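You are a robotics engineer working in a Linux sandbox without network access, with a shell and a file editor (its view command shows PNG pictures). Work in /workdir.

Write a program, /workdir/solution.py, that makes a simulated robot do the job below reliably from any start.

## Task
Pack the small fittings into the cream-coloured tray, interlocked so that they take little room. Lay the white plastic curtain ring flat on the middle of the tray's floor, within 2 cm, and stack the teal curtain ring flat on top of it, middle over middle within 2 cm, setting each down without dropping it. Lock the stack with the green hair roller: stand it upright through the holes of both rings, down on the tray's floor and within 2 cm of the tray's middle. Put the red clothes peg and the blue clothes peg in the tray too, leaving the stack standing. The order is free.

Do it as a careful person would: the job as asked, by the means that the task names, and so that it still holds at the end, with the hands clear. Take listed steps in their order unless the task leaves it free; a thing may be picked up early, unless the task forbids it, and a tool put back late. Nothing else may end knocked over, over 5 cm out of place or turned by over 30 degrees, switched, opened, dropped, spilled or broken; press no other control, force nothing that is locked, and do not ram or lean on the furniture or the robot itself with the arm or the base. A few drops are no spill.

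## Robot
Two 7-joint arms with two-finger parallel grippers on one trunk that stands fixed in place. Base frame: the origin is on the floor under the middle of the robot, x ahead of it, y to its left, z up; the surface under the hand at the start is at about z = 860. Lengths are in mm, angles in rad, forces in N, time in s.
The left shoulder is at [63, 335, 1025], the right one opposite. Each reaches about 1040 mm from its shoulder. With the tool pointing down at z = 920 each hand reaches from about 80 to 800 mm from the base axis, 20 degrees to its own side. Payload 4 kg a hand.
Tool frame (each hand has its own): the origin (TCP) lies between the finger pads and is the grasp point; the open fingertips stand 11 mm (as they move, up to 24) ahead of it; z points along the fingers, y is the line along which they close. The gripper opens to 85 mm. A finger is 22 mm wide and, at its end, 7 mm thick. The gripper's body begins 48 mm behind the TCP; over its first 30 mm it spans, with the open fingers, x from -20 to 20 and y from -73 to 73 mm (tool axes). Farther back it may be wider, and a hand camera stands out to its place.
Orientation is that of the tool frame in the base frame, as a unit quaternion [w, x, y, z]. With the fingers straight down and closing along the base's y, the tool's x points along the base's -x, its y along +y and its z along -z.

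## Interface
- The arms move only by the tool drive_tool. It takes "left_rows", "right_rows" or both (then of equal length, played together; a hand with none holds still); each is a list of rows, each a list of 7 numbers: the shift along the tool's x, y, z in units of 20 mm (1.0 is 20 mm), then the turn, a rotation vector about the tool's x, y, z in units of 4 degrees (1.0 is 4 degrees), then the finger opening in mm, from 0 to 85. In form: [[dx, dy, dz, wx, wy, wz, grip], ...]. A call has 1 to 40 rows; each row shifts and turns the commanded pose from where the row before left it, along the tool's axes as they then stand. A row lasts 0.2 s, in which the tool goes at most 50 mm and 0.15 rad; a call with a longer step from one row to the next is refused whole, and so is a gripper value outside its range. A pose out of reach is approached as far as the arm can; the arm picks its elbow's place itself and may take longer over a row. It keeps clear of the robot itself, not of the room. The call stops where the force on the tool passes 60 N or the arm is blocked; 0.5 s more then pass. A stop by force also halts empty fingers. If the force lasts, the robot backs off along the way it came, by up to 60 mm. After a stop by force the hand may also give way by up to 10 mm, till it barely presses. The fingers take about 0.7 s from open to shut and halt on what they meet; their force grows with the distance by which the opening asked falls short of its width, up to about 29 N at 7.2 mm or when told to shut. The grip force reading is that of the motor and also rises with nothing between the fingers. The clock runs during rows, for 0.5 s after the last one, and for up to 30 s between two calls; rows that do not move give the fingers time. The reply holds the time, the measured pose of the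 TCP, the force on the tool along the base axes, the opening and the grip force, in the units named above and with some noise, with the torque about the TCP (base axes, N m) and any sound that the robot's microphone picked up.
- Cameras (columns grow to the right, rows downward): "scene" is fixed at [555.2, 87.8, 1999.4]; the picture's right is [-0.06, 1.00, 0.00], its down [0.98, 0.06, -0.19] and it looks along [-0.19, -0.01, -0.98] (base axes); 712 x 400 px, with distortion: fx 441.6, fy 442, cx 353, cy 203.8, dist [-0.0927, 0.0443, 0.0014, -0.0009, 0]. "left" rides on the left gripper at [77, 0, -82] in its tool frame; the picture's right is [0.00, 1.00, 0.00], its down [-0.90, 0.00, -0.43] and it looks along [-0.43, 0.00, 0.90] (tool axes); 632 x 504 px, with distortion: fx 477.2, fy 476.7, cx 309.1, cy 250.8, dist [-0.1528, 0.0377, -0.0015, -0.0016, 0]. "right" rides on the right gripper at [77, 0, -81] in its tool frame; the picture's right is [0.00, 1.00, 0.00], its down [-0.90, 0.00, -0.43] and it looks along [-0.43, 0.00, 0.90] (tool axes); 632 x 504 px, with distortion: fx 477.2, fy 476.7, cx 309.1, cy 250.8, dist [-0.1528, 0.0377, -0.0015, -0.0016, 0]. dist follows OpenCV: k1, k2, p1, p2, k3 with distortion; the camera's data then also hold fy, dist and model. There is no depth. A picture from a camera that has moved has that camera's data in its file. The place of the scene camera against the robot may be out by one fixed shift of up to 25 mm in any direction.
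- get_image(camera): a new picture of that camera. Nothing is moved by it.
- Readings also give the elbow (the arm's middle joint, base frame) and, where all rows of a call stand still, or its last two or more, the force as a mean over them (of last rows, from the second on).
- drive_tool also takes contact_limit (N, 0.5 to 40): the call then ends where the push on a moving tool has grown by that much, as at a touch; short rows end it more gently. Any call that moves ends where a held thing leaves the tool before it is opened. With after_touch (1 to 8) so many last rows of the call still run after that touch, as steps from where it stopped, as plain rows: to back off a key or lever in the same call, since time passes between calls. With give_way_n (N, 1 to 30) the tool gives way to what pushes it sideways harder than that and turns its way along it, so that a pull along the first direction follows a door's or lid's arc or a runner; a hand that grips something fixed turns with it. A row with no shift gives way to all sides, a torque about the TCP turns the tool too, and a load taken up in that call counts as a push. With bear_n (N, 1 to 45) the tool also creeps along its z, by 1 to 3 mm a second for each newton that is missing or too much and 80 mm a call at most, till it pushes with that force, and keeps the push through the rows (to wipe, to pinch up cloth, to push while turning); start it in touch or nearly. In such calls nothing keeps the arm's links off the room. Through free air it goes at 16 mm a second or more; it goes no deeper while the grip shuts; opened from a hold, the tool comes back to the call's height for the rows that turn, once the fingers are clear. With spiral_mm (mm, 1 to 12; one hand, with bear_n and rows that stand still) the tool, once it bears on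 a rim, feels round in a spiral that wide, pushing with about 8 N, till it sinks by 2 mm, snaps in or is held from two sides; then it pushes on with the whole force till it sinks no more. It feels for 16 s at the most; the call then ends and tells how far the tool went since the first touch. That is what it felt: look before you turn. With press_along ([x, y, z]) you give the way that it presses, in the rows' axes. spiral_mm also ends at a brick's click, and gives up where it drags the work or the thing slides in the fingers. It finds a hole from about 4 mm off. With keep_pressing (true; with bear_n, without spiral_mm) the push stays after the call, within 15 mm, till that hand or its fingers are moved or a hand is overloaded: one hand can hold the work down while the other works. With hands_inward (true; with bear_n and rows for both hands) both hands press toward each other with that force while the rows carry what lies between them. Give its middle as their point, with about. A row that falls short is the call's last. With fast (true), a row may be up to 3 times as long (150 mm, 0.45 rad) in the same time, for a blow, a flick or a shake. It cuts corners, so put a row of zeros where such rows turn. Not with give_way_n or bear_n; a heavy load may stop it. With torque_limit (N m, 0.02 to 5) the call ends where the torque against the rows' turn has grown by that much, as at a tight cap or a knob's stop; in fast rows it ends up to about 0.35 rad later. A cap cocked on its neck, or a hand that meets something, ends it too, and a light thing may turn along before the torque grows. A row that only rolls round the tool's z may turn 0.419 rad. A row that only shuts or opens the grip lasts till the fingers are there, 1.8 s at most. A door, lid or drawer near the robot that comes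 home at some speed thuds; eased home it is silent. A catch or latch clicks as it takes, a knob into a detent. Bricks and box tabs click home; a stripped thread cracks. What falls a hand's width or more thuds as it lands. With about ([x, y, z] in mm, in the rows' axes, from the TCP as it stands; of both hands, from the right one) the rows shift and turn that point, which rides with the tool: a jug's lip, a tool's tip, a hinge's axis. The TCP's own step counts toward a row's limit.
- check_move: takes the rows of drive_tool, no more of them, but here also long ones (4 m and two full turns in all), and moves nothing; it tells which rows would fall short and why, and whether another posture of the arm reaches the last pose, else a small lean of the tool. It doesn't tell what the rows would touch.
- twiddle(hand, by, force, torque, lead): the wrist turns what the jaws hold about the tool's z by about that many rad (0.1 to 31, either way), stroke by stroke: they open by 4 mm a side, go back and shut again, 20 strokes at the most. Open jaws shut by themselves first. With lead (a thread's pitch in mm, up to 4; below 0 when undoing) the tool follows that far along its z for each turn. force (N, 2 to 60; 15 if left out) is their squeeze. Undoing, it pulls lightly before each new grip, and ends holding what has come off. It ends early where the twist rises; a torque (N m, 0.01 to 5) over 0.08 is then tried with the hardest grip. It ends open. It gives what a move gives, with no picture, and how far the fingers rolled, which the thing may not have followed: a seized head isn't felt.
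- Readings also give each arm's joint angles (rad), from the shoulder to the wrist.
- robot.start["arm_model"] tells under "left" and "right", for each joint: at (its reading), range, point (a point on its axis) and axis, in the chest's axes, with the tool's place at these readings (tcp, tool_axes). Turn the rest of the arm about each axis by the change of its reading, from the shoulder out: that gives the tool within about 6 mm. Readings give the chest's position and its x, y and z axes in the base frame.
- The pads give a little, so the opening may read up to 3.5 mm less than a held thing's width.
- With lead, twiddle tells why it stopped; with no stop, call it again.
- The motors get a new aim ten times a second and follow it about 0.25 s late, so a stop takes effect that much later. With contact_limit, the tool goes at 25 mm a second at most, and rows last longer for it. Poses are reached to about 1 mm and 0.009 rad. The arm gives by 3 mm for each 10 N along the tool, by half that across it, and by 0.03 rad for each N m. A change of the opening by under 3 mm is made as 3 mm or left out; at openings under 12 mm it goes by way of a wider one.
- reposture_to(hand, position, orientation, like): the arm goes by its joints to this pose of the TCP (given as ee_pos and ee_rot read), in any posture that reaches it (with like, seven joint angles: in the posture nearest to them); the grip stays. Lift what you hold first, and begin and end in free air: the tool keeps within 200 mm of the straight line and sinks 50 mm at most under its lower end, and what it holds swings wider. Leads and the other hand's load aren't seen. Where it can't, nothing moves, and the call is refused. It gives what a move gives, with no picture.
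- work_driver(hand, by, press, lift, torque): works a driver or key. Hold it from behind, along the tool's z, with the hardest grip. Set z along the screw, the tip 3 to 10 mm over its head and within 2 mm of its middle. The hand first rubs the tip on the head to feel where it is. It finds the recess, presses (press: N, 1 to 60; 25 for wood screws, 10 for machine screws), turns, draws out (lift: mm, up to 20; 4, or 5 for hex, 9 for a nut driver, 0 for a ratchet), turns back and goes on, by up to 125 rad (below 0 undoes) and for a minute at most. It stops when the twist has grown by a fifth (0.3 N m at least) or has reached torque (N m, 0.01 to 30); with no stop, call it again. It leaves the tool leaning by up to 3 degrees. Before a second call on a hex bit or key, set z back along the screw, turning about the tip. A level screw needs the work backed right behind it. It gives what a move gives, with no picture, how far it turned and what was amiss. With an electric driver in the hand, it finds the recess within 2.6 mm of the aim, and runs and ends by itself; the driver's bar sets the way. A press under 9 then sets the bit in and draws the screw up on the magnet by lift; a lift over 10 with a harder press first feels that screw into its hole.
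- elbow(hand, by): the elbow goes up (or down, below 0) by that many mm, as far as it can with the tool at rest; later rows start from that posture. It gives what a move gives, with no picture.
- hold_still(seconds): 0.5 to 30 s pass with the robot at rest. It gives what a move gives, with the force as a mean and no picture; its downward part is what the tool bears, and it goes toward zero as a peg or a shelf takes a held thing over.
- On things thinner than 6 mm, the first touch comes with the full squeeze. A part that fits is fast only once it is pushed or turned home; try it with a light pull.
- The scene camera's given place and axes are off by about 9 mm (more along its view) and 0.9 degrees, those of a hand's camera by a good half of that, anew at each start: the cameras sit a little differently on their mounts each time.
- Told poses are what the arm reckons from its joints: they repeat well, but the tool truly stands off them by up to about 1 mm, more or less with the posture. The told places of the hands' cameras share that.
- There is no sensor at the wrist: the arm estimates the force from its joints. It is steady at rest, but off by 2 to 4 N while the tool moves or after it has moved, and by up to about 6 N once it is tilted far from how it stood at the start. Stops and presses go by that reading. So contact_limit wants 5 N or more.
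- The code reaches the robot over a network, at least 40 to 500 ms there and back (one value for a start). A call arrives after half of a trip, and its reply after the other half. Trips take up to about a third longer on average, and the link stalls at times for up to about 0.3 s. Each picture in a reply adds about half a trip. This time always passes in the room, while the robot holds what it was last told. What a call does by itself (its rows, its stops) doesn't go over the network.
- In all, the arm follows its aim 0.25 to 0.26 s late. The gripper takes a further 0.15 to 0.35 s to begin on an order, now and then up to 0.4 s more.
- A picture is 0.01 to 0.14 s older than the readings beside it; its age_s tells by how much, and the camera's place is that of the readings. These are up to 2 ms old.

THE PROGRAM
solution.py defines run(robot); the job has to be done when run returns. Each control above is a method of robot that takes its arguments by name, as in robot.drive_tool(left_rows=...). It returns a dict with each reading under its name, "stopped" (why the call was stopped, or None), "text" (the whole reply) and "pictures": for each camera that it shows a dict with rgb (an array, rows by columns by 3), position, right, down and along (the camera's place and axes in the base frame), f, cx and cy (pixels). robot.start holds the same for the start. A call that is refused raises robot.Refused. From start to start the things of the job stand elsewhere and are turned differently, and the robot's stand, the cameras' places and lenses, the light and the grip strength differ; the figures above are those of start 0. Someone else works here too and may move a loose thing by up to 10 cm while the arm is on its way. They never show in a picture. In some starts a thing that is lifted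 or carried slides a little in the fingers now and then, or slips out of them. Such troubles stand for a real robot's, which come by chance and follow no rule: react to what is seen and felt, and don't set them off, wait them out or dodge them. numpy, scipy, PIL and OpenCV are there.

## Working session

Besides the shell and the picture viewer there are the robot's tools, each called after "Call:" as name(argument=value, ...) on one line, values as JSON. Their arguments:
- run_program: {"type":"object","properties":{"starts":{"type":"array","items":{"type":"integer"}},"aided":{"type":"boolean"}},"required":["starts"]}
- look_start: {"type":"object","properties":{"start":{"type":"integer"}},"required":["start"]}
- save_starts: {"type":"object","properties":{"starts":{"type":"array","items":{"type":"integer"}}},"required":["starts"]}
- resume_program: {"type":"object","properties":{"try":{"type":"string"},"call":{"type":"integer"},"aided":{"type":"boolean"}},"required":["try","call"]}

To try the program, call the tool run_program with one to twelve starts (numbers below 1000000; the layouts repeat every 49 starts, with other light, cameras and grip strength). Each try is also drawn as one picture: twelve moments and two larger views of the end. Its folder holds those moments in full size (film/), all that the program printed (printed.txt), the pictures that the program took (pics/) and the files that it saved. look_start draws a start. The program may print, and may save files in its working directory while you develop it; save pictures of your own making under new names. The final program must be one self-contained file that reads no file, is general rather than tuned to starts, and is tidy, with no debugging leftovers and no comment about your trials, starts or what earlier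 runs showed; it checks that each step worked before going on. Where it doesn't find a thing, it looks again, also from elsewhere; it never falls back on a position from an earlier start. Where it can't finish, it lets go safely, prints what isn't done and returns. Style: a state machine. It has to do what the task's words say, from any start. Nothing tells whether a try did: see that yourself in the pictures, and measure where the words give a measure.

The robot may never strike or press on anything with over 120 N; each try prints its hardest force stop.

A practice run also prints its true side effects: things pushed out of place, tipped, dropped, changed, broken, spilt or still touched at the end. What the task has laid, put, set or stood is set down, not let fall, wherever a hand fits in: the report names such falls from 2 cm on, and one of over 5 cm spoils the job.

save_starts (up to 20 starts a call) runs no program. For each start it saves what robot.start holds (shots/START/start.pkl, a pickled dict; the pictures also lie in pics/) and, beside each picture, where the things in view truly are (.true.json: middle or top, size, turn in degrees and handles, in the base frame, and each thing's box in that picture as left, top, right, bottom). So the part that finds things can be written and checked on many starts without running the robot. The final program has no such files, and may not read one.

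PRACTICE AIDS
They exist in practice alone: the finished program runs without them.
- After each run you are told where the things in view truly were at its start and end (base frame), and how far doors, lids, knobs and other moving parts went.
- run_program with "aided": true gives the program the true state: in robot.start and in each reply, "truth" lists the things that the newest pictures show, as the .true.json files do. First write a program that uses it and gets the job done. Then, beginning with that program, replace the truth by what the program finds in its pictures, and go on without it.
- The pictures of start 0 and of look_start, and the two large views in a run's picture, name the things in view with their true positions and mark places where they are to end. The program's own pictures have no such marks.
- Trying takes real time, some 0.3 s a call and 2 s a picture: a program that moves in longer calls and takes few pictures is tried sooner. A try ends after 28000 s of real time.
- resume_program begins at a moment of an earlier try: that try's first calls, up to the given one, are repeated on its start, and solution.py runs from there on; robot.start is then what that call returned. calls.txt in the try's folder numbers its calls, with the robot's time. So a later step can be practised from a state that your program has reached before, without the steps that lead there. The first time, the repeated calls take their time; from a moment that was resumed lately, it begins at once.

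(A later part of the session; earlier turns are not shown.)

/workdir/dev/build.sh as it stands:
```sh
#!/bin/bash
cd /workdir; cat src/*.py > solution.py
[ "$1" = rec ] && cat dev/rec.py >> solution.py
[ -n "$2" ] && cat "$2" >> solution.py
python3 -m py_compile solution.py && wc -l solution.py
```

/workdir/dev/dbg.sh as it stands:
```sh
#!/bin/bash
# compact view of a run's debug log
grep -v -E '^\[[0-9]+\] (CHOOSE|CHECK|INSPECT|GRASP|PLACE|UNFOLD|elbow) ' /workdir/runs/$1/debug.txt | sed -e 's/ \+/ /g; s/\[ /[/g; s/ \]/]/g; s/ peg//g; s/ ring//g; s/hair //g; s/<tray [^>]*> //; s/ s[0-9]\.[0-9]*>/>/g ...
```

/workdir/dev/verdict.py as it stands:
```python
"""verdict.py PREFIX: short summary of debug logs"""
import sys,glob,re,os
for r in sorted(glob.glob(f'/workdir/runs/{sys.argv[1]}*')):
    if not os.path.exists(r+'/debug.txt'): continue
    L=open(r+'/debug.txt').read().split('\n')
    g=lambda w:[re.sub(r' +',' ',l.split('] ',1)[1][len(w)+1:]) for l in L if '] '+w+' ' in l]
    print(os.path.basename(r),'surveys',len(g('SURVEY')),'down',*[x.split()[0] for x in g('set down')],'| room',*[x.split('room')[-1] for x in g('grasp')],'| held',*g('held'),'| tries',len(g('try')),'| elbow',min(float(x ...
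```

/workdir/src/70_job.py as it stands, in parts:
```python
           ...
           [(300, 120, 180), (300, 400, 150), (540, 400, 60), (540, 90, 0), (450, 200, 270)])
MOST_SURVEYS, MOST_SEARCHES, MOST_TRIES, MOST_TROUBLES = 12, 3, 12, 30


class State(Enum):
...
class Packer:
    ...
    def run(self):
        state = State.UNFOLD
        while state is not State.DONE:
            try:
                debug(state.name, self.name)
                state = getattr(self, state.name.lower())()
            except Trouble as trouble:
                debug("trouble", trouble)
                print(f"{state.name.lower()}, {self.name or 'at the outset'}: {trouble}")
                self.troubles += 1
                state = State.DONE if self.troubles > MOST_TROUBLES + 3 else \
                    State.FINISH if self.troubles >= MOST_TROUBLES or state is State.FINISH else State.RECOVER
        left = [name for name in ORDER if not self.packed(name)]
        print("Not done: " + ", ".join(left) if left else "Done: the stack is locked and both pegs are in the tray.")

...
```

Call:
run_program(starts=[49,50,52,54,55,57,58,59,60,62,63,64])

```text
start 49: the program ran to its end; ended at 421 s after 271 calls; force stops 0; side effects: none; picture: runs/020_start49/film.png
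truly, at the start (base frame, mm): curtain ring middle [527.0, -152.0, 866.0], turned -85.0 degrees; sorting tray top [400.0, 17.0, 864.0], turned 80.0 degrees; curtain ring middle [593.0, 364.0, 866.0], turned 170.0 degrees; hair roller middle [485.0, 563.0, 891.0], turned -11.0 degrees; clothes peg middle [500.0, -426.0, 866.0], turned -50.0 degrees; sorting tray middle [400.0, 17.0, 882.0], turned 80.0 degrees; clothes peg middle [433.0, -196.0, 866.0], turned -64.0 degrees; peg jaw middle [441.0, -194.0, 866.0], turned to -0.0 degrees (shut 0.0, open 18.0); bath sponge middle [630.0, -250.0, 876.0]; peg jaw middle [507.0, -422.0, 866.0], turned to -0.0 degrees (shut 0.0, open 18.0); electric toothbrush middle [750.0, -130.0, 971.0], turned -90.0 degrees; rechargeable battery middle [680.0, 66.0, 885.0], turned -90.0 degrees
truly, at the end (base frame, mm): curtain ring middle [399.0, 15.0, 870.0], turned -79.0 degrees; sorting tray top [400.0, 17.0, 864.0], turned 80.0 degrees; curtain ring middle [399.0, 16.0, 882.0], turned 101.0 degrees; hair roller middle [399.0, 16.0, 895.0], turned -79.0 degrees; clothes peg middle [347.0, 24.0, 870.0], turned 78.0 degrees; sorting tray middle [400.0, 17.0, 882.0], turned 80.0 degrees; clothes peg middle [452.0, 11.0, 870.0], turned -98.0 degrees; teal gel nail stand middle [630.0, 450.0, 873.0], turned -90.0 degrees
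truly, parts that move: peg jaw turns from 0 (shut) to 18 (open) degrees: -0 at the start, -0 to -0 on the way, -0 at the end; peg jaw turns from 0 (shut) to 18 (open) degrees: -0 at the start, -0 to -0 on the way, -0 at the end; peg jaw turns from 0 (shut) to 18 (open) degrees: -0 at the start, -0 to -0 on the way, -0 at the end; wax warmer dial turns from 0 (shut) to 240 (open) degrees: 0 at the start, 0 to 0 on the way, 0 at the end; water flosser switch turns from 0 (shut) to 20 (open) degrees: -0 at the start, -0 to -0 on the way, -0 at the end; peg jaw turns from 0 (shut) to 18 (open) degrees: -0 at the start, -0 to -0 on the way, -0 at the end; peg jaw turns from 0 (shut) to 18 (open) degrees: -0 at the start, -0 to -0 on the way, -0 at the end; peg jaw turns from 0 (shut) to 18 (open) degrees: -0 at the start, -0 to -0 on the way, -0 at the end
Done: the stack is locked and both pegs are in the tray.

start 50: the program ran to its end; ended at 540 s after 259 calls; force stops 0; side effects: none; picture: runs/020_start50/film.png
truly, at the start (base frame, mm): curtain ring middle [422.0, -316.0, 866.0], turned 177.0 degrees; sorting tray top [444.0, -173.0, 864.0], turned -77.0 degrees; curtain ring middle [569.0, 299.0, 866.0], turned -26.0 degrees; hair roller middle [336.0, 92.0, 891.0], turned -117.0 degrees; clothes peg middle [319.0, -470.0, 866.0], turned 28.0 degrees; sorting tray middle [444.0, -173.0, 882.0], turned -77.0 degrees; clothes peg middle [442.0, -557.0, 866.0], turned -68.0 degrees; peg jaw middle [317.0, -462.0, 866.0], turned to -0.0 degrees (shut 0.0, open 18.0); rechargeable battery middle [680.0, -96.0, 885.0], turned -90.0 degrees; rechargeable battery middle [700.0, -64.0, 885.0], turned -90.0 degrees; rechargeable battery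 middle [700.0, -128.0, 885.0], turned -90.0 degrees; rechargeable battery middle [680.0, -160.0, 885.0], turned -90.0 degrees; electric toothbrush middle [750.0, -130.0, 971.0], turned -90.0 degrees; peg jaw middle [450.0, -556.0, 866.0], turned to -0.0 degrees (shut 0.0, open 18.0); bath sponge middle [630.0, -250.0, 876.0]; wax tin middle [670.0, 250.0, 895.0], turned -90.0 degrees
truly, at the end (base frame, mm): curtain ring middle [442.0, -172.0, 870.0], turned -141.0 degrees; sorting tray top [444.0, -173.0, 864.0], turned -77.0 degrees; curtain ring middle [442.0, -172.0, 882.0], turned -81.0 degrees; hair roller middle [442.0, -171.0, 895.0], turned -141.0 degrees; clothes peg middle [393.0, -184.0, 870.0], turned 103.0 degrees; sorting tray middle [444.0, -173.0, 882.0], turned -77.0 degrees; clothes peg middle [493.0, -160.0, 870.0], turned -78.0 degrees; peg jaw middle [385.0, -184.0, 870.0], turned to -0.0 degrees (shut 0.0, open 18.0); peg jaw middle [501.0, -160.0, 870.0], turned to -0.0 degrees (shut 0.0, open 18.0); teal gel nail stand middle [630.0, 450.0, 873.0], turned -90.0 degrees
truly, parts that move: peg jaw turns from 0 (shut) to 18 (open) degrees: -0 at the start, -0 to -0 on the way, -0 at the end; peg jaw turns from 0 (shut) to 18 (open) degrees: -0 at the start, -0 to -0 on the way, -0 at the end; wax warmer dial turns from 0 (shut) to 240 (open) degrees: 0 at the start, 0 to 0 on the way, 0 at the end; peg jaw turns from 0 (shut) to 18 (open) degrees: -0 at the start, -0 to -0 on the way, -0 at the end; battery charger switch turns from 0 (shut) to 20 (open) degrees: 0 at the start, 0 to 0 on the way, 0 at the end; peg jaw turns from 0 (shut) to 18 (open) degrees: -0 at the start, -0 to -0 on the way, -0 at the end; peg jaw turns from 0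 (shut) to 18 (open) degrees: -0 at the start, -0 to -0 on the way, -0 at the end; peg jaw turns from 0 (shut) to 18 (open) degrees: -0 at the start, -0 to -0 on the way, -0 at the end
Done: the stack is locked and both pegs are in the tray.

start 52: the program ran to its end; ended at 512 s after 309 calls; force stops 0; side effects: none; picture: runs/020_start52/film.png
truly, at the start (base frame, mm): curtain ring middle [512.0, -554.0, 866.0], turned -154.0 degrees; sorting tray top [509.0, -80.0, 864.0], turned -155.0 degrees; curtain ring middle [544.0, 120.0, 866.0], turned 111.0 degrees; hair roller middle [354.0, -66.0, 891.0], turned -27.0 degrees; clothes peg middle [330.0, -333.0, 866.0], turned 112.0 degrees; sorting tray middle [509.0, -80.0, 882.0], turned -155.0 degrees; clothes peg middle [345.0, -508.0, 866.0], turned -74.0 degrees; peg jaw middle [322.0, -335.0, 866.0], turned to -0.0 degrees (shut 0.0, open 18.0); peg jaw middle [353.0, -508.0, 866.0], turned to -0.0 degrees (shut 0.0, open 18.0); bath sponge middle [630.0, -300.0, 876.0]
truly, at the end (base frame, mm): curtain ring middle [506.0, -82.0, 870.0], turned -100.0 degrees; sorting tray top [509.0, -80.0, 864.0], turned -155.0 degrees; curtain ring middle [506.0, -82.0, 882.0], turned 80.0 degrees; hair roller middle [505.0, -82.0, 895.0], turned -40.0 degrees; clothes peg middle [487.0, -33.0, 870.0], turned 24.0 degrees; sorting tray middle [509.0, -80.0, 882.0], turned -155.0 degrees; clothes peg middle [534.0, -133.0, 870.0], turned 23.0 degrees; teal gel nail stand middle [630.0, 400.0, 873.0], turned -90.0 degrees
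truly, parts that move: peg jaw turns from 0 (shut) to 18 (open) degrees: -0 at the start, -0 to -0 on the way, -0 at the end; peg jaw turns from 0 (shut) to 18 (open) degrees: -0 at the start, -0 to -0 on the way, -0 at the end; peg jaw turns from 0 (shut) to 18 (open) degrees: -0 at the start, -0 to -0 on the way, -0 at the end; wax warmer dial turns from 0 (shut) to 240 (open) degrees: 0 at the start, 0 to 0 on the way, 0 at the end; water flosser switch turns from 0 (shut) to 20 (open) degrees: -0 at the start, -0 to -0 on the way, -0 at the end; charger contact spring slides from 0 (shut) to 5 (open) mm: -0 at the start, -0 to -0 on the way, -0 at the end; peg jaw turns from 0 (shut) to 18 (open) degrees: -0 at the start, -0 to -0 on the way, -0 at the end; peg jaw turns from 0 (shut) to 18 (open) degrees: -0 at the start, -0 to -0 on the way, -0 at the end
grasp, blue peg: the grip reads 0.0 mm
Done: the stack is locked and both pegs are in the tray.

start 54: the program ran to its end; ended at 476 s after 304 calls; force stops 0; side effects: none; picture: runs/020_start54/film.png
truly, at the start (base frame, mm): curtain ring middle [370.0, -571.0, 866.0], turned -21.0 degrees; sorting tray top [346.0, -69.0, 864.0], turned -101.0 degrees; curtain ring middle [367.0, 121.0, 866.0], turned -87.0 degrees; hair roller middle [518.0, 260.0, 891.0], turned -118.0 degrees; clothes peg middle [478.0, -425.0, 866.0], turned -101.0 degrees; sorting tray middle [346.0, -69.0, 882.0], turned -101.0 degrees; clothes peg middle [280.0, -266.0, 866.0], turned 21.0 degrees; peg jaw middle [280.0, -258.0, 866.0], turned to -0.0 degrees (shut 0.0, open 18.0); peg jaw middle [485.0, -429.0, 866.0], turned to -0.0 degrees (shut 0.0, open 18.0); bath sponge middle [580.0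, -250.0, 876.0]; rechargeable battery middle [630.0, -151.0, 885.0], turned -90.0 degrees; rechargeable battery middle [630.0, -87.0, 885.0], turned -90.0 degrees; rechargeable battery middle [650.0, -55.0, 885.0], turned -90.0 degrees; rechargeable battery middle [650.0, -119.0, 885.0], turned -90.0 degrees; electric toothbrush middle [700.0, -130.0, 971.0], turned -90.0 degrees
truly, at the end (base frame, mm): curtain ring middle [341.0, -70.0, 870.0], turned 60.0 degrees; sorting tray top [347.0, -70.0, 864.0], turned -101.0 degrees; curtain ring middle [341.0, -70.0, 882.0], turned -120.0 degrees; hair roller middle [341.0, -69.0, 895.0], turned 179.0 degrees; clothes peg middle [396.0, -76.0, 870.0], turned -100.0 degrees; sorting tray middle [347.0, -70.0, 882.0], turned -101.0 degrees; clothes peg middle [296.0, -58.0, 870.0], turned 78.0 degrees; teal gel nail stand middle [580.0, 450.0, 873.0], turned -90.0 degrees; nail polish bottle middle [610.0, 350.0, 896.0], turned -70.0 degrees; bath sponge middle [580.0, -250.0, 876.0]; peg jaw middle [288.0, -54.0, 870.0], turned to -0.0 degrees (shut 0.0, open 18.0); peg jaw middle [404.0, -79.0, 870.0], turned to -0.0 degrees (shut 0.0, open 18.0)
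truly, parts that move: peg jaw turns from 0 (shut) to 18 (open) degrees: -0 at the start, -0 to -0 on the way, -0 at the end; peg jaw turns from 0 (shut) to 18 (open) degrees: -0 at the start, -0 to -0 on the way, -0 at the end; wax warmer dial turns from 0 (shut) to 240 (open) degrees: 0 at the start, 0 to 0 on the way, 0 at the end; water flosser switch turns from 0 (shut) to 20 (open) degrees: -0 at the start, -0 to -0 on the way, -0 at the end; peg jaw turns from 0 (shut) to 18 (open) degrees: -0 at the start, -0 to -0 on the way, -0 at the end; peg jaw turns from 0 (shut) to 18 (open) degrees: -0 at the start, -0 to -0 on the way, -0 at the end; peg jaw turns from 0 (shut) to 18 (open) degrees: -0 at the start, -0 to -0 on the way, -0 at the end; peg jaw turns from 0 (shut) to 18 (open) degrees: -0 at the start, -0 to -0 on the way, -0 at the end
grasp, blue peg: the grip reads 0.0 mm
Done: the stack is locked and both pegs are in the tray.

start 55: the program ran to its end; ended at 535 s after 307 calls; force stops 0; side effects: none; picture: runs/020_start55/film.png
truly, at the start (base frame, mm): curtain ring middle [318.0, -445.0, 866.0], turned 72.0 degrees; sorting tray top [447.0, -45.0, 864.0], turned -144.0 degrees; curtain ring middle [672.0, 77.0, 866.0], turned -146.0 degrees; hair roller middle [280.0, 237.0, 891.0], turned 100.0 degrees; clothes peg middle [333.0, -575.0, 866.0], turned 45.0 degrees; sorting tray middle [447.0, -45.0, 882.0], turned -144.0 degrees; clothes peg middle [402.0, -374.0, 866.0], turned 156.0 degrees; peg jaw middle [396.0, -381.0, 866.0], turned to -0.0 degrees (shut 0.0, open 18.0); bath sponge middle [580.0, -250.0, 876.0]; peg jaw middle [329.0, -568.0, 866.0], turned to -0.0 degrees (shut 0.0, open 18.0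); rechargeable battery middle [630.0, -75.0, 885.0], turned -90.0 degrees; rechargeable battery middle [650.0, -43.0, 885.0], turned -90.0 degrees; rechargeable battery middle [630.0, -139.0, 885.0], turned -90.0 degrees
truly, at the end (base frame, mm): curtain ring middle [447.0, -42.0, 870.0], turned 100.0 degrees; sorting tray top [447.0, -45.0, 864.0], turned -144.0 degrees; curtain ring middle [447.0, -42.0, 882.0], turned -140.0 degrees; hair roller middle [447.0, -43.0, 895.0], turned 100.0 degrees; clothes peg middle [482.0, -93.0, 870.0], turned 34.0 degrees; sorting tray middle [447.0, -45.0, 882.0], turned -144.0 degrees; clothes peg middle [413.0, 6.0, 870.0], turned -142.0 degrees; teal gel nail stand middle [580.0, 450.0, 873.0], turned -90.0 degrees; nail polish bottle middle [610.0, 350.0, 896.0], turned -70.0 degrees; bath sponge middle [580.0, -250.0, 876.0]
truly, parts that move: peg jaw turns from 0 (shut) to 18 (open) degrees: -0 at the start, -0 to -0 on the way, -0 at the end; peg jaw turns from 0 (shut) to 18 (open) degrees: -0 at the start, -0 to -0 on the way, -0 at the end; wax warmer dial turns from 0 (shut) to 240 (open) degrees: 0 at the start, 0 to 0 on the way, 0 at the end; peg jaw turns from 0 (shut) to 18 (open) degrees: -0 at the start, -0 to -0 on the way, -0 at the end; battery charger switch turns from 0 (shut) to 20 (open) degrees: 0 at the start, 0 to 0 on the way, 0 at the end; water flosser switch turns from 0 (shut) to 20 (open) degrees: -0 at the start, -0 to -0 on the way, -0 at the end; peg jaw turns from 0 (shut) to 18 (open) degrees: -0 at the start, -0 to -0 on the way, -0 at the end; peg jaw turns from 0 (shut) to 18 (open) degrees: -0 at the start, -0 to -0 on the way, -0 at the end
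Done: the stack is locked and both pegs are in the tray.

start 57: the program ran to its end; ended at 470 s after 300 calls; force stops 0; side effects: none; picture: runs/020_start57/film.png
truly, at the start (base frame, mm): curtain ring middle [418.0, -410.0, 866.0], turned 1.0 degrees; sorting tray top [368.0, -29.0, 864.0], turned 168.0 degrees; curtain ring middle [507.0, 441.0, 866.0], turned -159.0 degrees; hair roller middle [343.0, 389.0, 891.0], turned -114.0 degrees; clothes peg middle [607.0, -176.0, 866.0], turned -177.0 degrees; sorting tray middle [368.0, -29.0, 882.0], turned 168.0 degrees; clothes peg middle [353.0, -311.0, 866.0], turned 83.0 degrees; peg jaw middle [345.0, -307.0, 866.0], turned to -0.0 degrees (shut 0.0, open 18.0); peg jaw middle [605.0, -184.0, 866.0], turned to -0.0 degrees (shut 0.0, open 18.0); bath sponge middle [630.0, -250.0, 876.0]; wax tin middle [670.0, 250.0, 895.0], turned -90.0 degrees; electric toothbrush middle [750.0, -130.0, 971.0], turned -90.0 degrees; nail polish bottle middle [660.0, 350.0, 896.0], turned -70.0 degrees; rechargeable battery middle [680.0, -19.0, 885.0], turned -90.0 degrees; rechargeable battery middle [680.0, 45.0, 885.0], turned -90.0 degrees; rechargeable battery middle [700.0, 77.0, 885.0], turned -90.0 degrees
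truly, at the end (base frame, mm): curtain ring middle [365.0, -28.0, 870.0], turned 0.0 degrees; sorting tray top [368.0, -29.0, 864.0], turned 168.0 degrees; curtain ring middle [365.0, -28.0, 882.0], turned 120.0 degrees; hair roller middle [365.0, -28.0, 895.0], turned 179.0 degrees; clothes peg middle [357.0, -79.0, 870.0], turned 169.0 degrees; sorting tray middle [368.0, -29.0, 882.0], turned 168.0 degrees; clothes peg middle [378.0, 30.0, 870.0], turned 169.0 degrees; peg jaw middle [353.0, -87.0, 870.0], turned to -0.0 degrees (shut 0.0, open 18.0); teal gel nail stand middle [630.0, 450.0, 873.0], turned -90.0 degrees
truly, parts that move: peg jaw turns from 0 (shut) to 18 (open) degrees: -0 at the start, -0 to -0 on the way, -0 at the end; peg jaw turns from 0 (shut) to 18 (open) degrees: -0 at the start, -0 to -0 on the way, -0 at the end; peg jaw turns from 0 (shut) to 18 (open) degrees: -0 at the start, -0 to -0 on the way, -0 at the end; wax warmer dial turns from 0 (shut) to 240 (open) degrees: 0 at the start, 0 to 0 on the way, 0 at the end; water flosser switch turns from 0 (shut) to 20 (open) degrees: -0 at the start, -0 to -0 on the way, -0 at the end; battery charger switch turns from 0 (shut) to 20 (open) degrees: 0 at the start, 0 to 0 on the way, 0 at the end; peg jaw turns from 0 (shut) to 18 (open) degrees: -0 at the start, -0 to -0 on the way, -0 at the end; peg jaw turns from 0 (shut) to 18 (open) degrees: -0 at the start, -0 to -0 on the way, -0 at the end
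grasp, blue peg: the grip reads 0.0 mm
Done: the stack is locked and both pegs are in the tray.

start 58: the program ran to its end; ended at 526 s after 271 calls; force stops 0; side effects: none; picture: runs/020_start58/film.png
truly, at the start (base frame, mm): curtain ring middle [300.0, -302.0, 866.0], turned 4.0 degrees; sorting tray top [389.0, -82.0, 864.0], turned 65.0 degrees; curtain ring middle [295.0, 213.0, 866.0], turned 170.0 degrees; hair roller middle [435.0, 289.0, 891.0], turned -78.0 degrees; clothes peg middle [430.0, -352.0, 866.0], turned 153.0 degrees; sorting tray middle [389.0, -82.0, 882.0], turned 65.0 degrees; clothes peg middle [293.0, -244.0, 866.0], turned -168.0 degrees; peg jaw middle [293.0, -252.0, 866.0], turned to -0.0 degrees (shut 0.0, open 18.0); peg jaw middle [424.0, -359.0, 866.0], turned to -0.0 degrees (shut 0.0, open 18.0); bath sponge middle [580.0, -250.0, 876.0]; wax tin middle [620.0, 250.0, 895.0], turned -90.0 degrees; rechargeable battery middle [630.0, -18.0, 885.0], turned -90.0 degrees; rechargeable battery middle [650.0, 14.0, 885.0], turned -90.0 degrees; rechargeable battery middle [630.0, -82.0, 885.0], turned -90.0 degrees; rechargeable battery middle [650.0, -50.0, 885.0], turned -90.0 degrees
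truly, at the end (base frame, mm): curtain ring middle [386.0, -81.0, 870.0], turned 61.0 degrees; sorting tray top [389.0, -82.0, 864.0], turned 65.0 degrees; curtain ring middle [387.0, -81.0, 882.0], turned 121.0 degrees; hair roller middle [387.0, -82.0, 895.0], turned -119.0 degrees; clothes peg middle [335.0, -54.0, 870.0], turned -114.0 degrees; sorting tray middle [389.0, -82.0, 882.0], turned 65.0 degrees; clothes peg middle [436.0, -103.0, 870.0], turned -115.0 degrees; teal gel nail stand middle [580.0, 450.0, 873.0], turned -90.0 degrees; nail polish bottle middle [610.0, 350.0, 896.0], turned -70.0 degrees; bath sponge middle [580.0, -250.0, 876.0]; peg jaw middle [443.0, -108.0, 870.0], turned to -0.0 degrees (shut 0.0, open 18.0); peg jaw middle [342.0, -59.0, 870.0], turned to -0.0 degrees (shut 0.0, open 18.0)
truly, parts that move: peg jaw turns from 0 (shut) to 18 (open) degrees: -0 at the start, -0 to -0 on the way, -0 at the end; peg jaw turns from 0 (shut) to 18 (open) degrees: -0 at the start, -0 to -0 on the way, -0 at the end; wax warmer dial turns from 0 (shut) to 240 (open) degrees: 0 at the start, 0 to 0 on the way, 0 at the end; water flosser switch turns from 0 (shut) to 20 (open) degrees: -0 at the start, -0 to -0 on the way, -0 at the end; peg jaw turns from 0 (shut) to 18 (open) degrees: -0 at the start, -0 to -0 on the way, -0 at the end; peg jaw turns from 0 (shut) to 18 (open) degrees: -0 at the start, -0 to -0 on the way, -0 at the end; peg jaw turns from 0 (shut) to 18 (open) degrees: -0 at the start, -0 to -0 on the way, -0 at the end; peg jaw turns from 0 (shut) to 18 (open) degrees: -0 at the start, -0 to -0 on the way, -0 at the end
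Done: the stack is locked and both pegs are in the tray.

start 59: the program ran to its end; ended at 422 s after 270 calls; force stops 0; side effects: none; picture: runs/020_start59/film.png
truly, at the start (base frame, mm): curtain ring middle [380.0, -277.0, 866.0], turned 130.0 degrees; sorting tray top [399.0, -20.0, 864.0], turned 79.0 degrees; curtain ring middle [264.0, 293.0, 866.0], turned -177.0 degrees; hair roller middle [506.0, 280.0, 891.0], turned -138.0 degrees; clothes peg middle [311.0, -433.0, 866.0], turned 147.0 degrees; sorting tray middle [399.0, -20.0, 882.0], turned 79.0 degrees; clothes peg middle [319.0, -288.0, 866.0], turned -76.0 degrees; peg jaw middle [327.0, -288.0, 866.0], turned to -0.0 degrees (shut 0.0, open 18.0); rechargeable battery middle [545.0, 88.0, 885.0], turned -90.0 degrees; rechargeable battery middle [545.0, 24.0, 885.0], turned -90.0 degrees; peg jaw middle [305.0, -439.0, 866.0], turned to -0.0 degrees (shut 0.0, open 18.0); bath sponge middle [580.0, -250.0, 876.0]; rechargeable battery middle [565.0, 56.0, 885.0], turned -90.0 degrees; rechargeable battery middle [565.0, 120.0, 885.0], turned -90.0 degrees; wax tin middle [620.0, 250.0, 895.0], turned -90.0 degrees; electric toothbrush middle [700.0, -130.0, 971.0], turned -90.0 degrees
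truly, at the end (base frame, mm): curtain ring middle [400.0, -19.0, 870.0], turned -159.0 degrees; sorting tray top [399.0, -20.0, 864.0], turned 79.0 degrees; curtain ring middle [400.0, -19.0, 882.0], turned 141.0 degrees; hair roller middle [400.0, -19.0, 895.0], turned -160.0 degrees; clothes peg middle [340.0, -6.0, 870.0], turned -99.0 degrees; sorting tray middle [399.0, -20.0, 882.0], turned 79.0 degrees; clothes peg middle [450.0, -26.0, 870.0], turned -101.0 degrees; teal gel nail stand middle [580.0, 450.0, 873.0], turned -90.0 degrees; nail polish bottle middle [610.0, 350.0, 896.0], turned -70.0 degrees; bath sponge middle [580.0, -250.0, 876.0]
truly, parts that move: peg jaw turns from 0 (shut) to 18 (open) degrees: -0 at the start, -0 to -0 on the way, -0 at the end; peg jaw turns from 0 (shut) to 18 (open) degrees: -0 at the start, -0 to -0 on the way, -0 at the end; peg jaw turns from 0 (shut) to 18 (open) degrees: -0 at the start, -0 to -0 on the way, -0 at the end; wax warmer dial turns from 0 (shut) to 240 (open) degrees: 0 at the start, 0 to 0 on the way, 0 at the end; water flosser switch turns from 0 (shut) to 20 (open) degrees: -0 at the start, -0 to -0 on the way, -0 at the end; peg jaw turns from 0 (shut) to 18 (open) degrees: -0 at the start, -0 to -0 on the way, -0 at the end; peg jaw turns from 0 (shut) to 18 (open) degrees: -0 at the start, -0 to -0 on the way, -0 at the end; peg jaw turns from 0 (shut) to 18 (open) degrees: -0 at the start, -0 to -0 on the way, -0 at the end
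Done: the stack is locked and both pegs are in the tray.

start 60: the program ran to its end; ended at 429 s after 268 calls; force stops 0; side effects: none; picture: runs/020_start60/film.png
truly, at the start (base frame, mm): curtain ring middle [310.0, -517.0, 866.0], turned -165.0 degrees; sorting tray top [268.0, -134.0, 864.0], turned -6.0 degrees; curtain ring middle [320.0, 35.0, 866.0], turned 34.0 degrees; hair roller middle [294.0, 300.0, 891.0], turned 29.0 degrees; clothes peg middle [348.0, -406.0, 866.0], turned 21.0 degrees; sorting tray middle [268.0, -134.0, 882.0], turned -6.0 degrees; clothes peg middle [421.0, -487.0, 866.0], turned -158.0 degrees; rechargeable battery middle [580.0, -74.0, 885.0], turned -90.0 degrees; rechargeable battery middle [580.0, -138.0, 885.0], turned -90.0 degrees; rechargeable battery middle [600.0, -106.0, 885.0], turned -90.0 degrees; rechargeable battery middle [600.0, -42.0, 885.0], turned -90.0 degrees; electric toothbrush middle [650.0, -130.0, 971.0], turned -90.0 degrees; peg jaw middle [422.0, -495.0, 866.0], turned to -0.0 degrees (shut 0.0, open 18.0); peg jaw middle [347.0, -398.0, 866.0], turned to -0.0 degrees (shut 0.0, open 18.0); bath sponge middle [530.0, -250.0, 876.0]; glass cloth middle [602.0, -482.0, 863.0], its own corners [[484.0, -376.0, 863.0], [494.0, -593.0, 863.0], [713.0, -584.0, 863.0], [704.0, -367.0, 863.0]], 100% lying open
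truly, at the end (base frame, mm): curtain ring middle [269.0, -134.0, 870.0], turned -121.0 degrees; sorting tray top [268.0, -134.0, 864.0], turned -6.0 degrees; curtain ring middle [269.0, -134.0, 882.0], turned -1.0 degrees; hair roller middle [269.0, -134.0, 895.0], turned -1.0 degrees; clothes peg middle [262.0, -194.0, 870.0], turned -7.0 degrees; sorting tray middle [268.0, -134.0, 882.0], turned -6.0 degrees; clothes peg middle [273.0, -82.0, 870.0], turned -5.0 degrees; peg jaw middle [265.0, -186.0, 870.0], turned to -0.0 degrees (shut 0.0, open 18.0); teal gel nail stand middle [530.0, 450.0, 873.0], turned -90.0 degrees; nail polish bottle middle [560.0, 350.0, 896.0], turned -70.0 degrees; bath sponge middle [530.0, -250.0, 876.0]; wax tin middle [570.0, 250.0, 895.0], turned -90.0 degrees; peg jaw middle [276.0, -74.0, 870.0], turned to -0.0 degrees (shut 0.0, open 18.0); red gel nail stand middle [580.0, 550.0, 873.0], turned -90.0 degrees; glass cloth middle [602.0, -482.0, 863.0], its own corners [[484.0, -376.0, 863.0], [494.0, -593.0, 863.0], [713.0, -584.0, 863.0], [704.0, -367.0, 863.0]], 100% lying open; nail polish bottle middle [620.0, 370.0, 896.0], turned -90.0 degrees
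truly, parts that move: peg jaw turns from 0 (shut) to 18 (open) degrees: -0 at the start, -0 to -0 on the way, -0 at the end; peg jaw turns from 0 (shut) to 18 (open) degrees: -0 at the start, -0 to -0 on the way, -0 at the end; wax warmer dial turns from 0 (shut) to 240 (open) degrees: 0 at the start, 0 to 0 on the way, 0 at the end; peg jaw turns from 0 (shut) to 18 (open) degrees: -0 at the start, -0 to -0 on the way, -0 at the end; battery charger switch turns from 0 (shut) to 20 (open) degrees: 0 at the start, 0 to 0 on the way, 0 at the end; nail lamp start button slides from 0 (shut) to 3 (open) mm: -0 at the start, -0 to -0 on the way, -0 at the end; water flosser switch turns from 0 (shut) to 20 (open) degrees: -0 at the start, -0 to -0 on the way, -0 at the end; peg jaw turns from 0 (shut) to 18 (open) degrees: -0 at the start, -0 to -0 on the way, -0 at the end
Done: the stack is locked and both pegs are in the tray.

start 62: the program ran to its end; ended at 561 s after 296 calls; force stops 0; side effects: none; picture: runs/020_start62/film.png
truly, at the start (base frame, mm): curtain ring middle [474.0, -473.0, 866.0], turned 175.0 degrees; sorting tray top [364.0, -103.0, 864.0], turned -60.0 degrees; curtain ring middle [469.0, 308.0, 866.0], turned -4.0 degrees; hair roller middle [465.0, 150.0, 891.0], turned -40.0 degrees; clothes peg middle [325.0, -474.0, 866.0], turned 117.0 degrees; sorting tray middle [364.0, -103.0, 882.0], turned -60.0 degrees; clothes peg middle [274.0, -333.0, 866.0], turned 17.0 degrees; peg jaw middle [274.0, -325.0, 866.0], turned to -0.0 degrees (shut 0.0, open 18.0); peg jaw middle [317.0, -476.0, 866.0], turned to -0.0 degrees (shut 0.0, open 18.0); bath sponge middle [580.0, -300.0, 876.0]; rechargeable battery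 middle [630.0, -172.0, 885.0], turned -90.0 degrees; rechargeable battery middle [630.0, -108.0, 885.0], turned -90.0 degrees; rechargeable battery middle [650.0, -76.0, 885.0], turned -90.0 degrees; electric toothbrush middle [700.0, -180.0, 971.0], turned -90.0 degrees
truly, at the end (base frame, mm): curtain ring middle [364.0, -104.0, 870.0], turned -161.0 degrees; sorting tray top [364.0, -103.0, 864.0], turned -60.0 degrees; curtain ring middle [364.0, -104.0, 882.0], turned -41.0 degrees; hair roller middle [363.0, -105.0, 895.0], turned -101.0 degrees; clothes peg middle [417.0, -73.0, 870.0], turned 122.0 degrees; sorting tray middle [364.0, -103.0, 882.0], turned -60.0 degrees; clothes peg middle [317.0, -127.0, 870.0], turned 120.0 degrees; peg jaw middle [309.0, -129.0, 870.0], turned to -0.0 degrees (shut 0.0, open 18.0); teal gel nail stand middle [580.0, 400.0, 873.0], turned -90.0 degrees; bath sponge middle [580.0, -300.0, 876.0]; nail polish bottle middle [610.0, 300.0, 896.0], turned -70.0 degrees
truly, parts that move: peg jaw turns from 0 (shut) to 18 (open) degrees: -0 at the start, -0 to -0 on the way, -0 at the end; peg jaw turns from 0 (shut) to 18 (open) degrees: -0 at the start, -0 to -0 on the way, -0 at the end; peg jaw turns from 0 (shut) to 18 (open) degrees: -0 at the start, -0 to -0 on the way, -0 at the end; wax warmer dial turns from 0 (shut) to 240 (open) degrees: 0 at the start, 0 to 0 on the way, 0 at the end; water flosser switch turns from 0 (shut) to 20 (open) degrees: -0 at the start, -0 to -0 on the way, -0 at the end; peg jaw turns from 0 (shut) to 18 (open) degrees: -0 at the start, -0 to -0 on the way, -0 at the end; battery charger switch turns from 0 (shut) to 20 (open) degrees: 0 at the start, 0 to 0 on the way, 0 at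 the end; peg jaw turns from 0 (shut) to 18 (open) degrees: -0 at the start, -0 to -0 on the way, -0 at the end
grasp, red peg: the grip reads 0.0 mm
Done: the stack is locked and both pegs are in the tray.

start 63: the program ran to its end; ended at 423 s after 261 calls; force stops 0; side effects: none; picture: runs/020_start63/film.png
truly, at the start (base frame, mm): curtain ring middle [460.0, -156.0, 866.0], turned -147.0 degrees; sorting tray top [333.0, 95.0, 864.0], turned 62.0 degrees; curtain ring middle [468.0, 353.0, 866.0], turned -53.0 degrees; hair roller middle [273.0, 437.0, 891.0], turned 178.0 degrees; clothes peg middle [422.0, -430.0, 866.0], turned 47.0 degrees; sorting tray middle [333.0, 95.0, 882.0], turned 62.0 degrees; clothes peg middle [321.0, -108.0, 866.0], turned 178.0 degrees; peg jaw middle [319.0, -116.0, 866.0], turned to -0.0 degrees (shut 0.0, open 18.0); bath sponge middle [580.0, -250.0, 876.0]; rechargeable battery middle [552.0, 24.0, 885.0], turned -90.0 degrees; electric toothbrush middle [700.0, -130.0, 971.0], turned -90.0 degrees; wax tin middle [620.0, 250.0, 895.0], turned -90.0 degrees; rechargeable battery middle [572.0, 56.0, 885.0], turned -90.0 degrees; rechargeable battery middle [572.0, 120.0, 885.0], turned -90.0 degrees; peg jaw middle [418.0, -423.0, 866.0], turned to -0.0 degrees (shut 0.0, open 18.0); rechargeable battery middle [552.0, 88.0, 885.0], turned -90.0 degrees
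truly, at the end (base frame, mm): curtain ring middle [332.0, 95.0, 870.0], turned -81.0 degrees; sorting tray top [333.0, 95.0, 864.0], turned 62.0 degrees; curtain ring middle [332.0, 94.0, 882.0], turned -81.0 degrees; hair roller middle [332.0, 94.0, 895.0], turned 100.0 degrees; clothes peg middle [386.0, 69.0, 870.0], turned 61.0 degrees; sorting tray middle [333.0, 95.0, 882.0], turned 62.0 degrees; clothes peg middle [280.0, 125.0, 870.0], turned -117.0 degrees; peg jaw middle [287.0, 120.0, 870.0], turned to -0.0 degrees (shut 0.0, open 18.0); teal gel nail stand middle [580.0, 450.0, 873.0], turned -90.0 degrees; nail polish bottle middle [610.0, 350.0, 896.0], turned -70.0 degrees; bath sponge middle [580.0, -250.0, 876.0]; peg jaw middle [380.0, 75.0, 870.0], turned to -0.0 degrees (shut 0.0, open 18.0)
truly, parts that move: peg jaw turns from 0 (shut) to 18 (open) degrees: -0 at the start, -0 to -0 on the way, -0 at the end; peg jaw turns from 0 (shut) to 18 (open) degrees: -0 at the start, -0 to -0 on the way, -0 at the end; peg jaw turns from 0 (shut) to 18 (open) degrees: -0 at the start, -0 to -0 on the way, -0 at the end; wax warmer dial turns from 0 (shut) to 240 (open) degrees: 0 at the start, 0 to 0 on the way, 0 at the end; water flosser switch turns from 0 (shut) to 20 (open) degrees: -0 at the start, -0 to -0 on the way, -0 at the end; peg jaw turns from 0 (shut) to 18 (open) degrees: -0 at the start, -0 to -0 on the way, -0 at the end; peg jaw turns from 0 (shut) to 18 (open) degrees: -0 at the start, -0 to -0 on the way, -0 at the end; peg jaw turns from 0 (shut) to 18 (open) degrees: -0 at the start, -0 to -0 on the way, -0 at the end
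Done: the stack is locked and both pegs are in the tray.

start 64: the program ran to its end; ended at 478 s after 262 calls; force stops 0; side effects: none; picture: runs/020_start64/film.png
truly, at the start (base frame, mm): curtain ring middle [353.0, -381.0, 866.0], turned 89.0 degrees; sorting tray top [364.0, -108.0, 864.0], turned 143.0 degrees; curtain ring middle [306.0, 426.0, 866.0], turned -169.0 degrees; hair roller middle [493.0, 382.0, 891.0], turned -37.0 degrees; clothes peg middle [357.0, -291.0, 866.0], turned -18.0 degrees; sorting tray middle [364.0, -108.0, 882.0], turned 143.0 degrees; clothes peg middle [518.0, -125.0, 866.0], turned -92.0 degrees; rechargeable battery middle [587.0, 38.0, 885.0], turned -90.0 degrees; peg jaw middle [361.0, -284.0, 866.0], turned to -0.0 degrees (shut 0.0, open 18.0); rechargeable battery middle [607.0, 70.0, 885.0], turned -90.0 degrees; rechargeable battery middle [587.0, -26.0, 885.0], turned -90.0 degrees; wax tin middle [620.0, 200.0, 895.0], turned -90.0 degrees; rechargeable battery middle [607.0, 6.0, 885.0], turned -90.0 degrees; peg jaw middle [526.0, -127.0, 866.0], turned to -0.0 degrees (shut 0.0, open 18.0); nail polish bottle middle [610.0, 300.0, 896.0], turned -70.0 degrees; bath sponge middle [580.0, -300.0, 876.0]
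truly, at the end (base frame, mm): curtain ring middle [365.0, -108.0, 870.0], turned 141.0 degrees; sorting tray top [364.0, -108.0, 864.0], turned 143.0 degrees; curtain ring middle [365.0, -108.0, 882.0], turned 141.0 degrees; hair roller middle [366.0, -108.0, 895.0], turned -99.0 degrees; clothes peg middle [327.0, -154.0, 870.0], turned -37.0 degrees; sorting tray middle [364.0, -108.0, 882.0], turned 143.0 degrees; clothes peg middle [397.0, -67.0, 870.0], turned -38.0 degrees; peg jaw middle [333.0, -149.0, 870.0], turned to -0.0 degrees (shut 0.0, open 18.0); teal gel nail stand middle [580.0, 400.0, 873.0], turned -90.0 degrees; bath sponge middle [580.0, -300.0, 876.0]; nail polish bottle middle [610.0, 300.0, 896.0], turned -70.0 degrees
truly, parts that move: peg jaw turns from 0 (shut) to 18 (open) degrees: -0 at the start, -0 to -0 on the way, -0 at the end; peg jaw turns from 0 (shut) to 18 (open) degrees: -0 at the start, -0 to -0 on the way, -0 at the end; peg jaw turns from 0 (shut) to 18 (open) degrees: -0 at the start, -0 to -0 on the way, -0 at the end; wax warmer dial turns from 0 (shut) to 240 (open) degrees: 0 at the start, 0 to 0 on the way, 0 at the end; water flosser switch turns from 0 (shut) to 20 (open) degrees: -0 at the start, -0 to -0 on the way, -0 at the end; peg jaw turns from 0 (shut) to 18 (open) degrees: -0 at the start, -0 to -0 on the way, -0 at the end; peg jaw turns from 0 (shut) to 18 (open) degrees: -0 at the start, -0 to -0 on the way, -0 at the end; peg jaw turns from 0 (shut) to 18 (open) degrees: -0 at the start, -0 to -0 on the way, -0 at the end
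Done: the stack is locked and both pegs are in the tray.
```

```bash
cd /workdir; python3 dev/verdict.py 020; for s in 52 54 57 62; do echo; dev/dbg.sh 020_start$s 130 | grep -B2 -A4 trouble | grep -E 'grasp|width'; done
```

```text
020_start49 surveys 1 down 0.80 0.90 0.00 -0.10 | room 79 42 20 12 17 17 14 | held 0.99 [-1.6 -1.4 -0.5] | tries 1 | elbow 7.18
020_start50 surveys 1 down 1.20 1.00 0.40 0.00 | room 8 36 15 13 16 | held 0.85 [ 0.2 -0. 0. ] 0.93 [0.4 0.3 0.1] | tries 1 | elbow 7.3
020_start52 surveys 1 down 1.10 0.80 0.10 0.10 | room 8 43 11 22 22 17 14 12 | held 0.87 [0.1 0.7 0.1] | tries 1 | elbow 10.63
020_start54 surveys 1 down 0.70 1.00 0.20 0.00 | room 98 42 62 18 36 12 | held 0.74 [-0.7 0.6 -0.5] 0.93 [-0.6 0.6 -0.4] | tries 2 | elbow 5.47
020_start55 surveys 2 down 1.30 1.30 0.20 -0.10 | room 17 42 63 15 19 17 | held 0.90 [-1. 0.4 0.8] | tries 1 | elbow 7.37
020_start57 surveys 1 down 1.10 1.00 0.20 0.00 | room 1 71 7 46 53 849 | held 0.94 [-0.5 -0.5 -0.6] | tries 2 | elbow 6.79
020_start58 surveys 1 down 0.90 1.10 0.20 -0.10 | room 67 3 56 25 15 16 14 | held 0.97 [ 1.7 0.8 -1.4] | tries 1 | elbow 4.81
020_start59 surveys 1 down 1.10 1.00 -0.10 0.10 | room 68 5 68 72 13 17 17 | held 1.00 [-0.5 -0.2 -0.1] | tries 1 | elbow 4.77
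020_start60 surveys 1 down 0.70 1.00 0.10 -0.50 | room 65 32 18 43 11 10 | held 0.87 [-0.1 0.6 0.2] | tries 1 | elbow 8.12
020_start62 surveys 1 down 1.20 1.20 0.10 0.20 | room 86 18 27 96 25 33 33 | held 0.97 [0.7 0.5 0.2] | tries 1 | elbow 9.27
020_start63 surveys 1 down 1.20 0.90 0.00 0.00 | room 100 35 40 18 11 | held 0.72 [-1.8 -0.7 -0.1] 0.87 [-1.5 -0.9 -0.4] | tries 1 | elbow 7.41
020_start64 surveys 1 down 1.20 0.90 0.00 0.10 | room 10 11 66 918 45 46 | held 0.87 [ 0.6 0.7 -0.5] | tries 1 | elbow 6.34

[92] grasp <blue [349. -505.4 867.] y286> ([352.6 -517.9 887.3] y106 p0 r0) o30 room43
[96] width 0.00
[125] grasp <blue [309.3 -548.4 867.] y303> ([314.3 -556.3 888.8] y123 p10 r0) o30 room11
[129] width 12.40

[96] grasp <blue [276.7 -262.8 867.] y21> ([288.8 -258.2 887.3] y-159 p0 r0) o30 room42
[100] width 0.00
[128] grasp <blue [281.8 -353.4 867.] y18> ([294.2 -349.4 887.3] y-162 p0 r0) o30 room62
[132] width 12.40

[90] grasp <blue [348.4 -311.1 867.] y83> ([350. -298.2 887.3] y-97 p0 r0) o30 room71
[94] width 0.00
[123] grasp <blue [332.2 -391.4 867.] y66> ([336. -382.9 888.8] y-114 p10 r0) o30 room7
[127] width 12.40

[57] grasp <red [320.1 -474.1 867.] y117> ([314.1 -462.5 887.3] y117 p0 r0) o30 room86
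[61] width 0.00
[89] grasp <red [320.4 -536.9 867.] y102> ([317.8 -524.2 887.3] y102 p0 r0) o30 room18
[93] width 12.20
```

```bash
cd /workdir; python3 - <<'E'
p='src/70_job.py'; s=open(p).read()
old="""            except Trouble as trouble:
"""
new="""            except (Trouble, *FAILED_FIT) as trouble:
"""
assert old in s; s=s.replace(old,new)
old="""MOST_SURVEYS, MOST_SEARCHES, MOST_TRIES, MOST_TROUBLES = 12, 3, 12, 30
"""
new="""MOST_SURVEYS, MOST_SEARCHES, MOST_TRIES, MOST_TROUBLES = 12, 3, 12, 30
FAILED_FIT = (ValueError, IndexError, cv2.error)    # raised where a picture gives a fit nothing to go by
"""
assert old in s; s=s.replace(old,new)
open(p,'w').write(s)
E
cat > dev/final.sh <<'E'
#!/bin/bash
# clean build: no recorder, no debug lines
cd /workdir; cat src/*.py | grep -v -E '^\s*debug\(.*\)$' > solution.py
python3 -m py_compile solution.py && wc -l solution.py; grep -n debug solution.py; awk 'length>120{print "long: "FNR}' solution.py
python3 - <<'P'
import ast,collections
t=ast.parse(open('/workdir/solution.py').read())
loads=collections.Counter([n.id for n in ast.walk(t) if isinstance(n,ast.Name) and isinstance(n.ctx,ast.Load)]+[n.attr for n in ast.walk(t) if isinstance(n,ast.Attribute) and isinstance(n.ctx,ast.Load)])
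for n in ast.walk(t):
    if isinstance(n,(ast.FunctionDef,ast.ClassDef)) and not loads[n.name] and not n.name.startswith('__'): print('unused def',n.name)
    if isinstance(n,(ast.Import,ast.ImportFrom)):
        for a in n.names:
            if not loads[a.asname or a.name]: print('unused import',a.name)
    if isinstance(n,ast.Attribute) and isinstance(n.ctx,ast.Store) and not loads[n.attr]: print('unused attr',n.attr)
    if isinstance(n,ast.FunctionDef):
        L={m.id for m in ast.walk(n) if isinstance(m,ast.Name) and isinstance(m.ctx,ast.Load)}
        for m in ast.walk(n):
            if isinstance(m,ast.Name) and isinstance(m.ctx,ast.Store) and m.id not in L and m.id!='_': print('unused local',n.name,m.id)
        for a in n.args.args:
            if a.arg not in L and a.arg!='self': print('unused arg',n.name,a.arg)
for n in t.body:
    if isinstance(n,ast.Assign):
        for m in ast.walk(n):
            if isinstance(m,ast.Name) and isinstance(m.ctx,ast.Store) and not loads[m.id]: print('unused const',m.id)
P
E
chmod +x dev/final.sh; dev/final.sh; dev/build.sh rec
```

```text
1753 solution.py
unused local relief cost
unused local relief cost
unused def survey
unused def check
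unused def choose
unused def inspect
unused def insert
unused def stand_up
unused def put_aside
unused def recover
unused def finish
1805 solution.py
```

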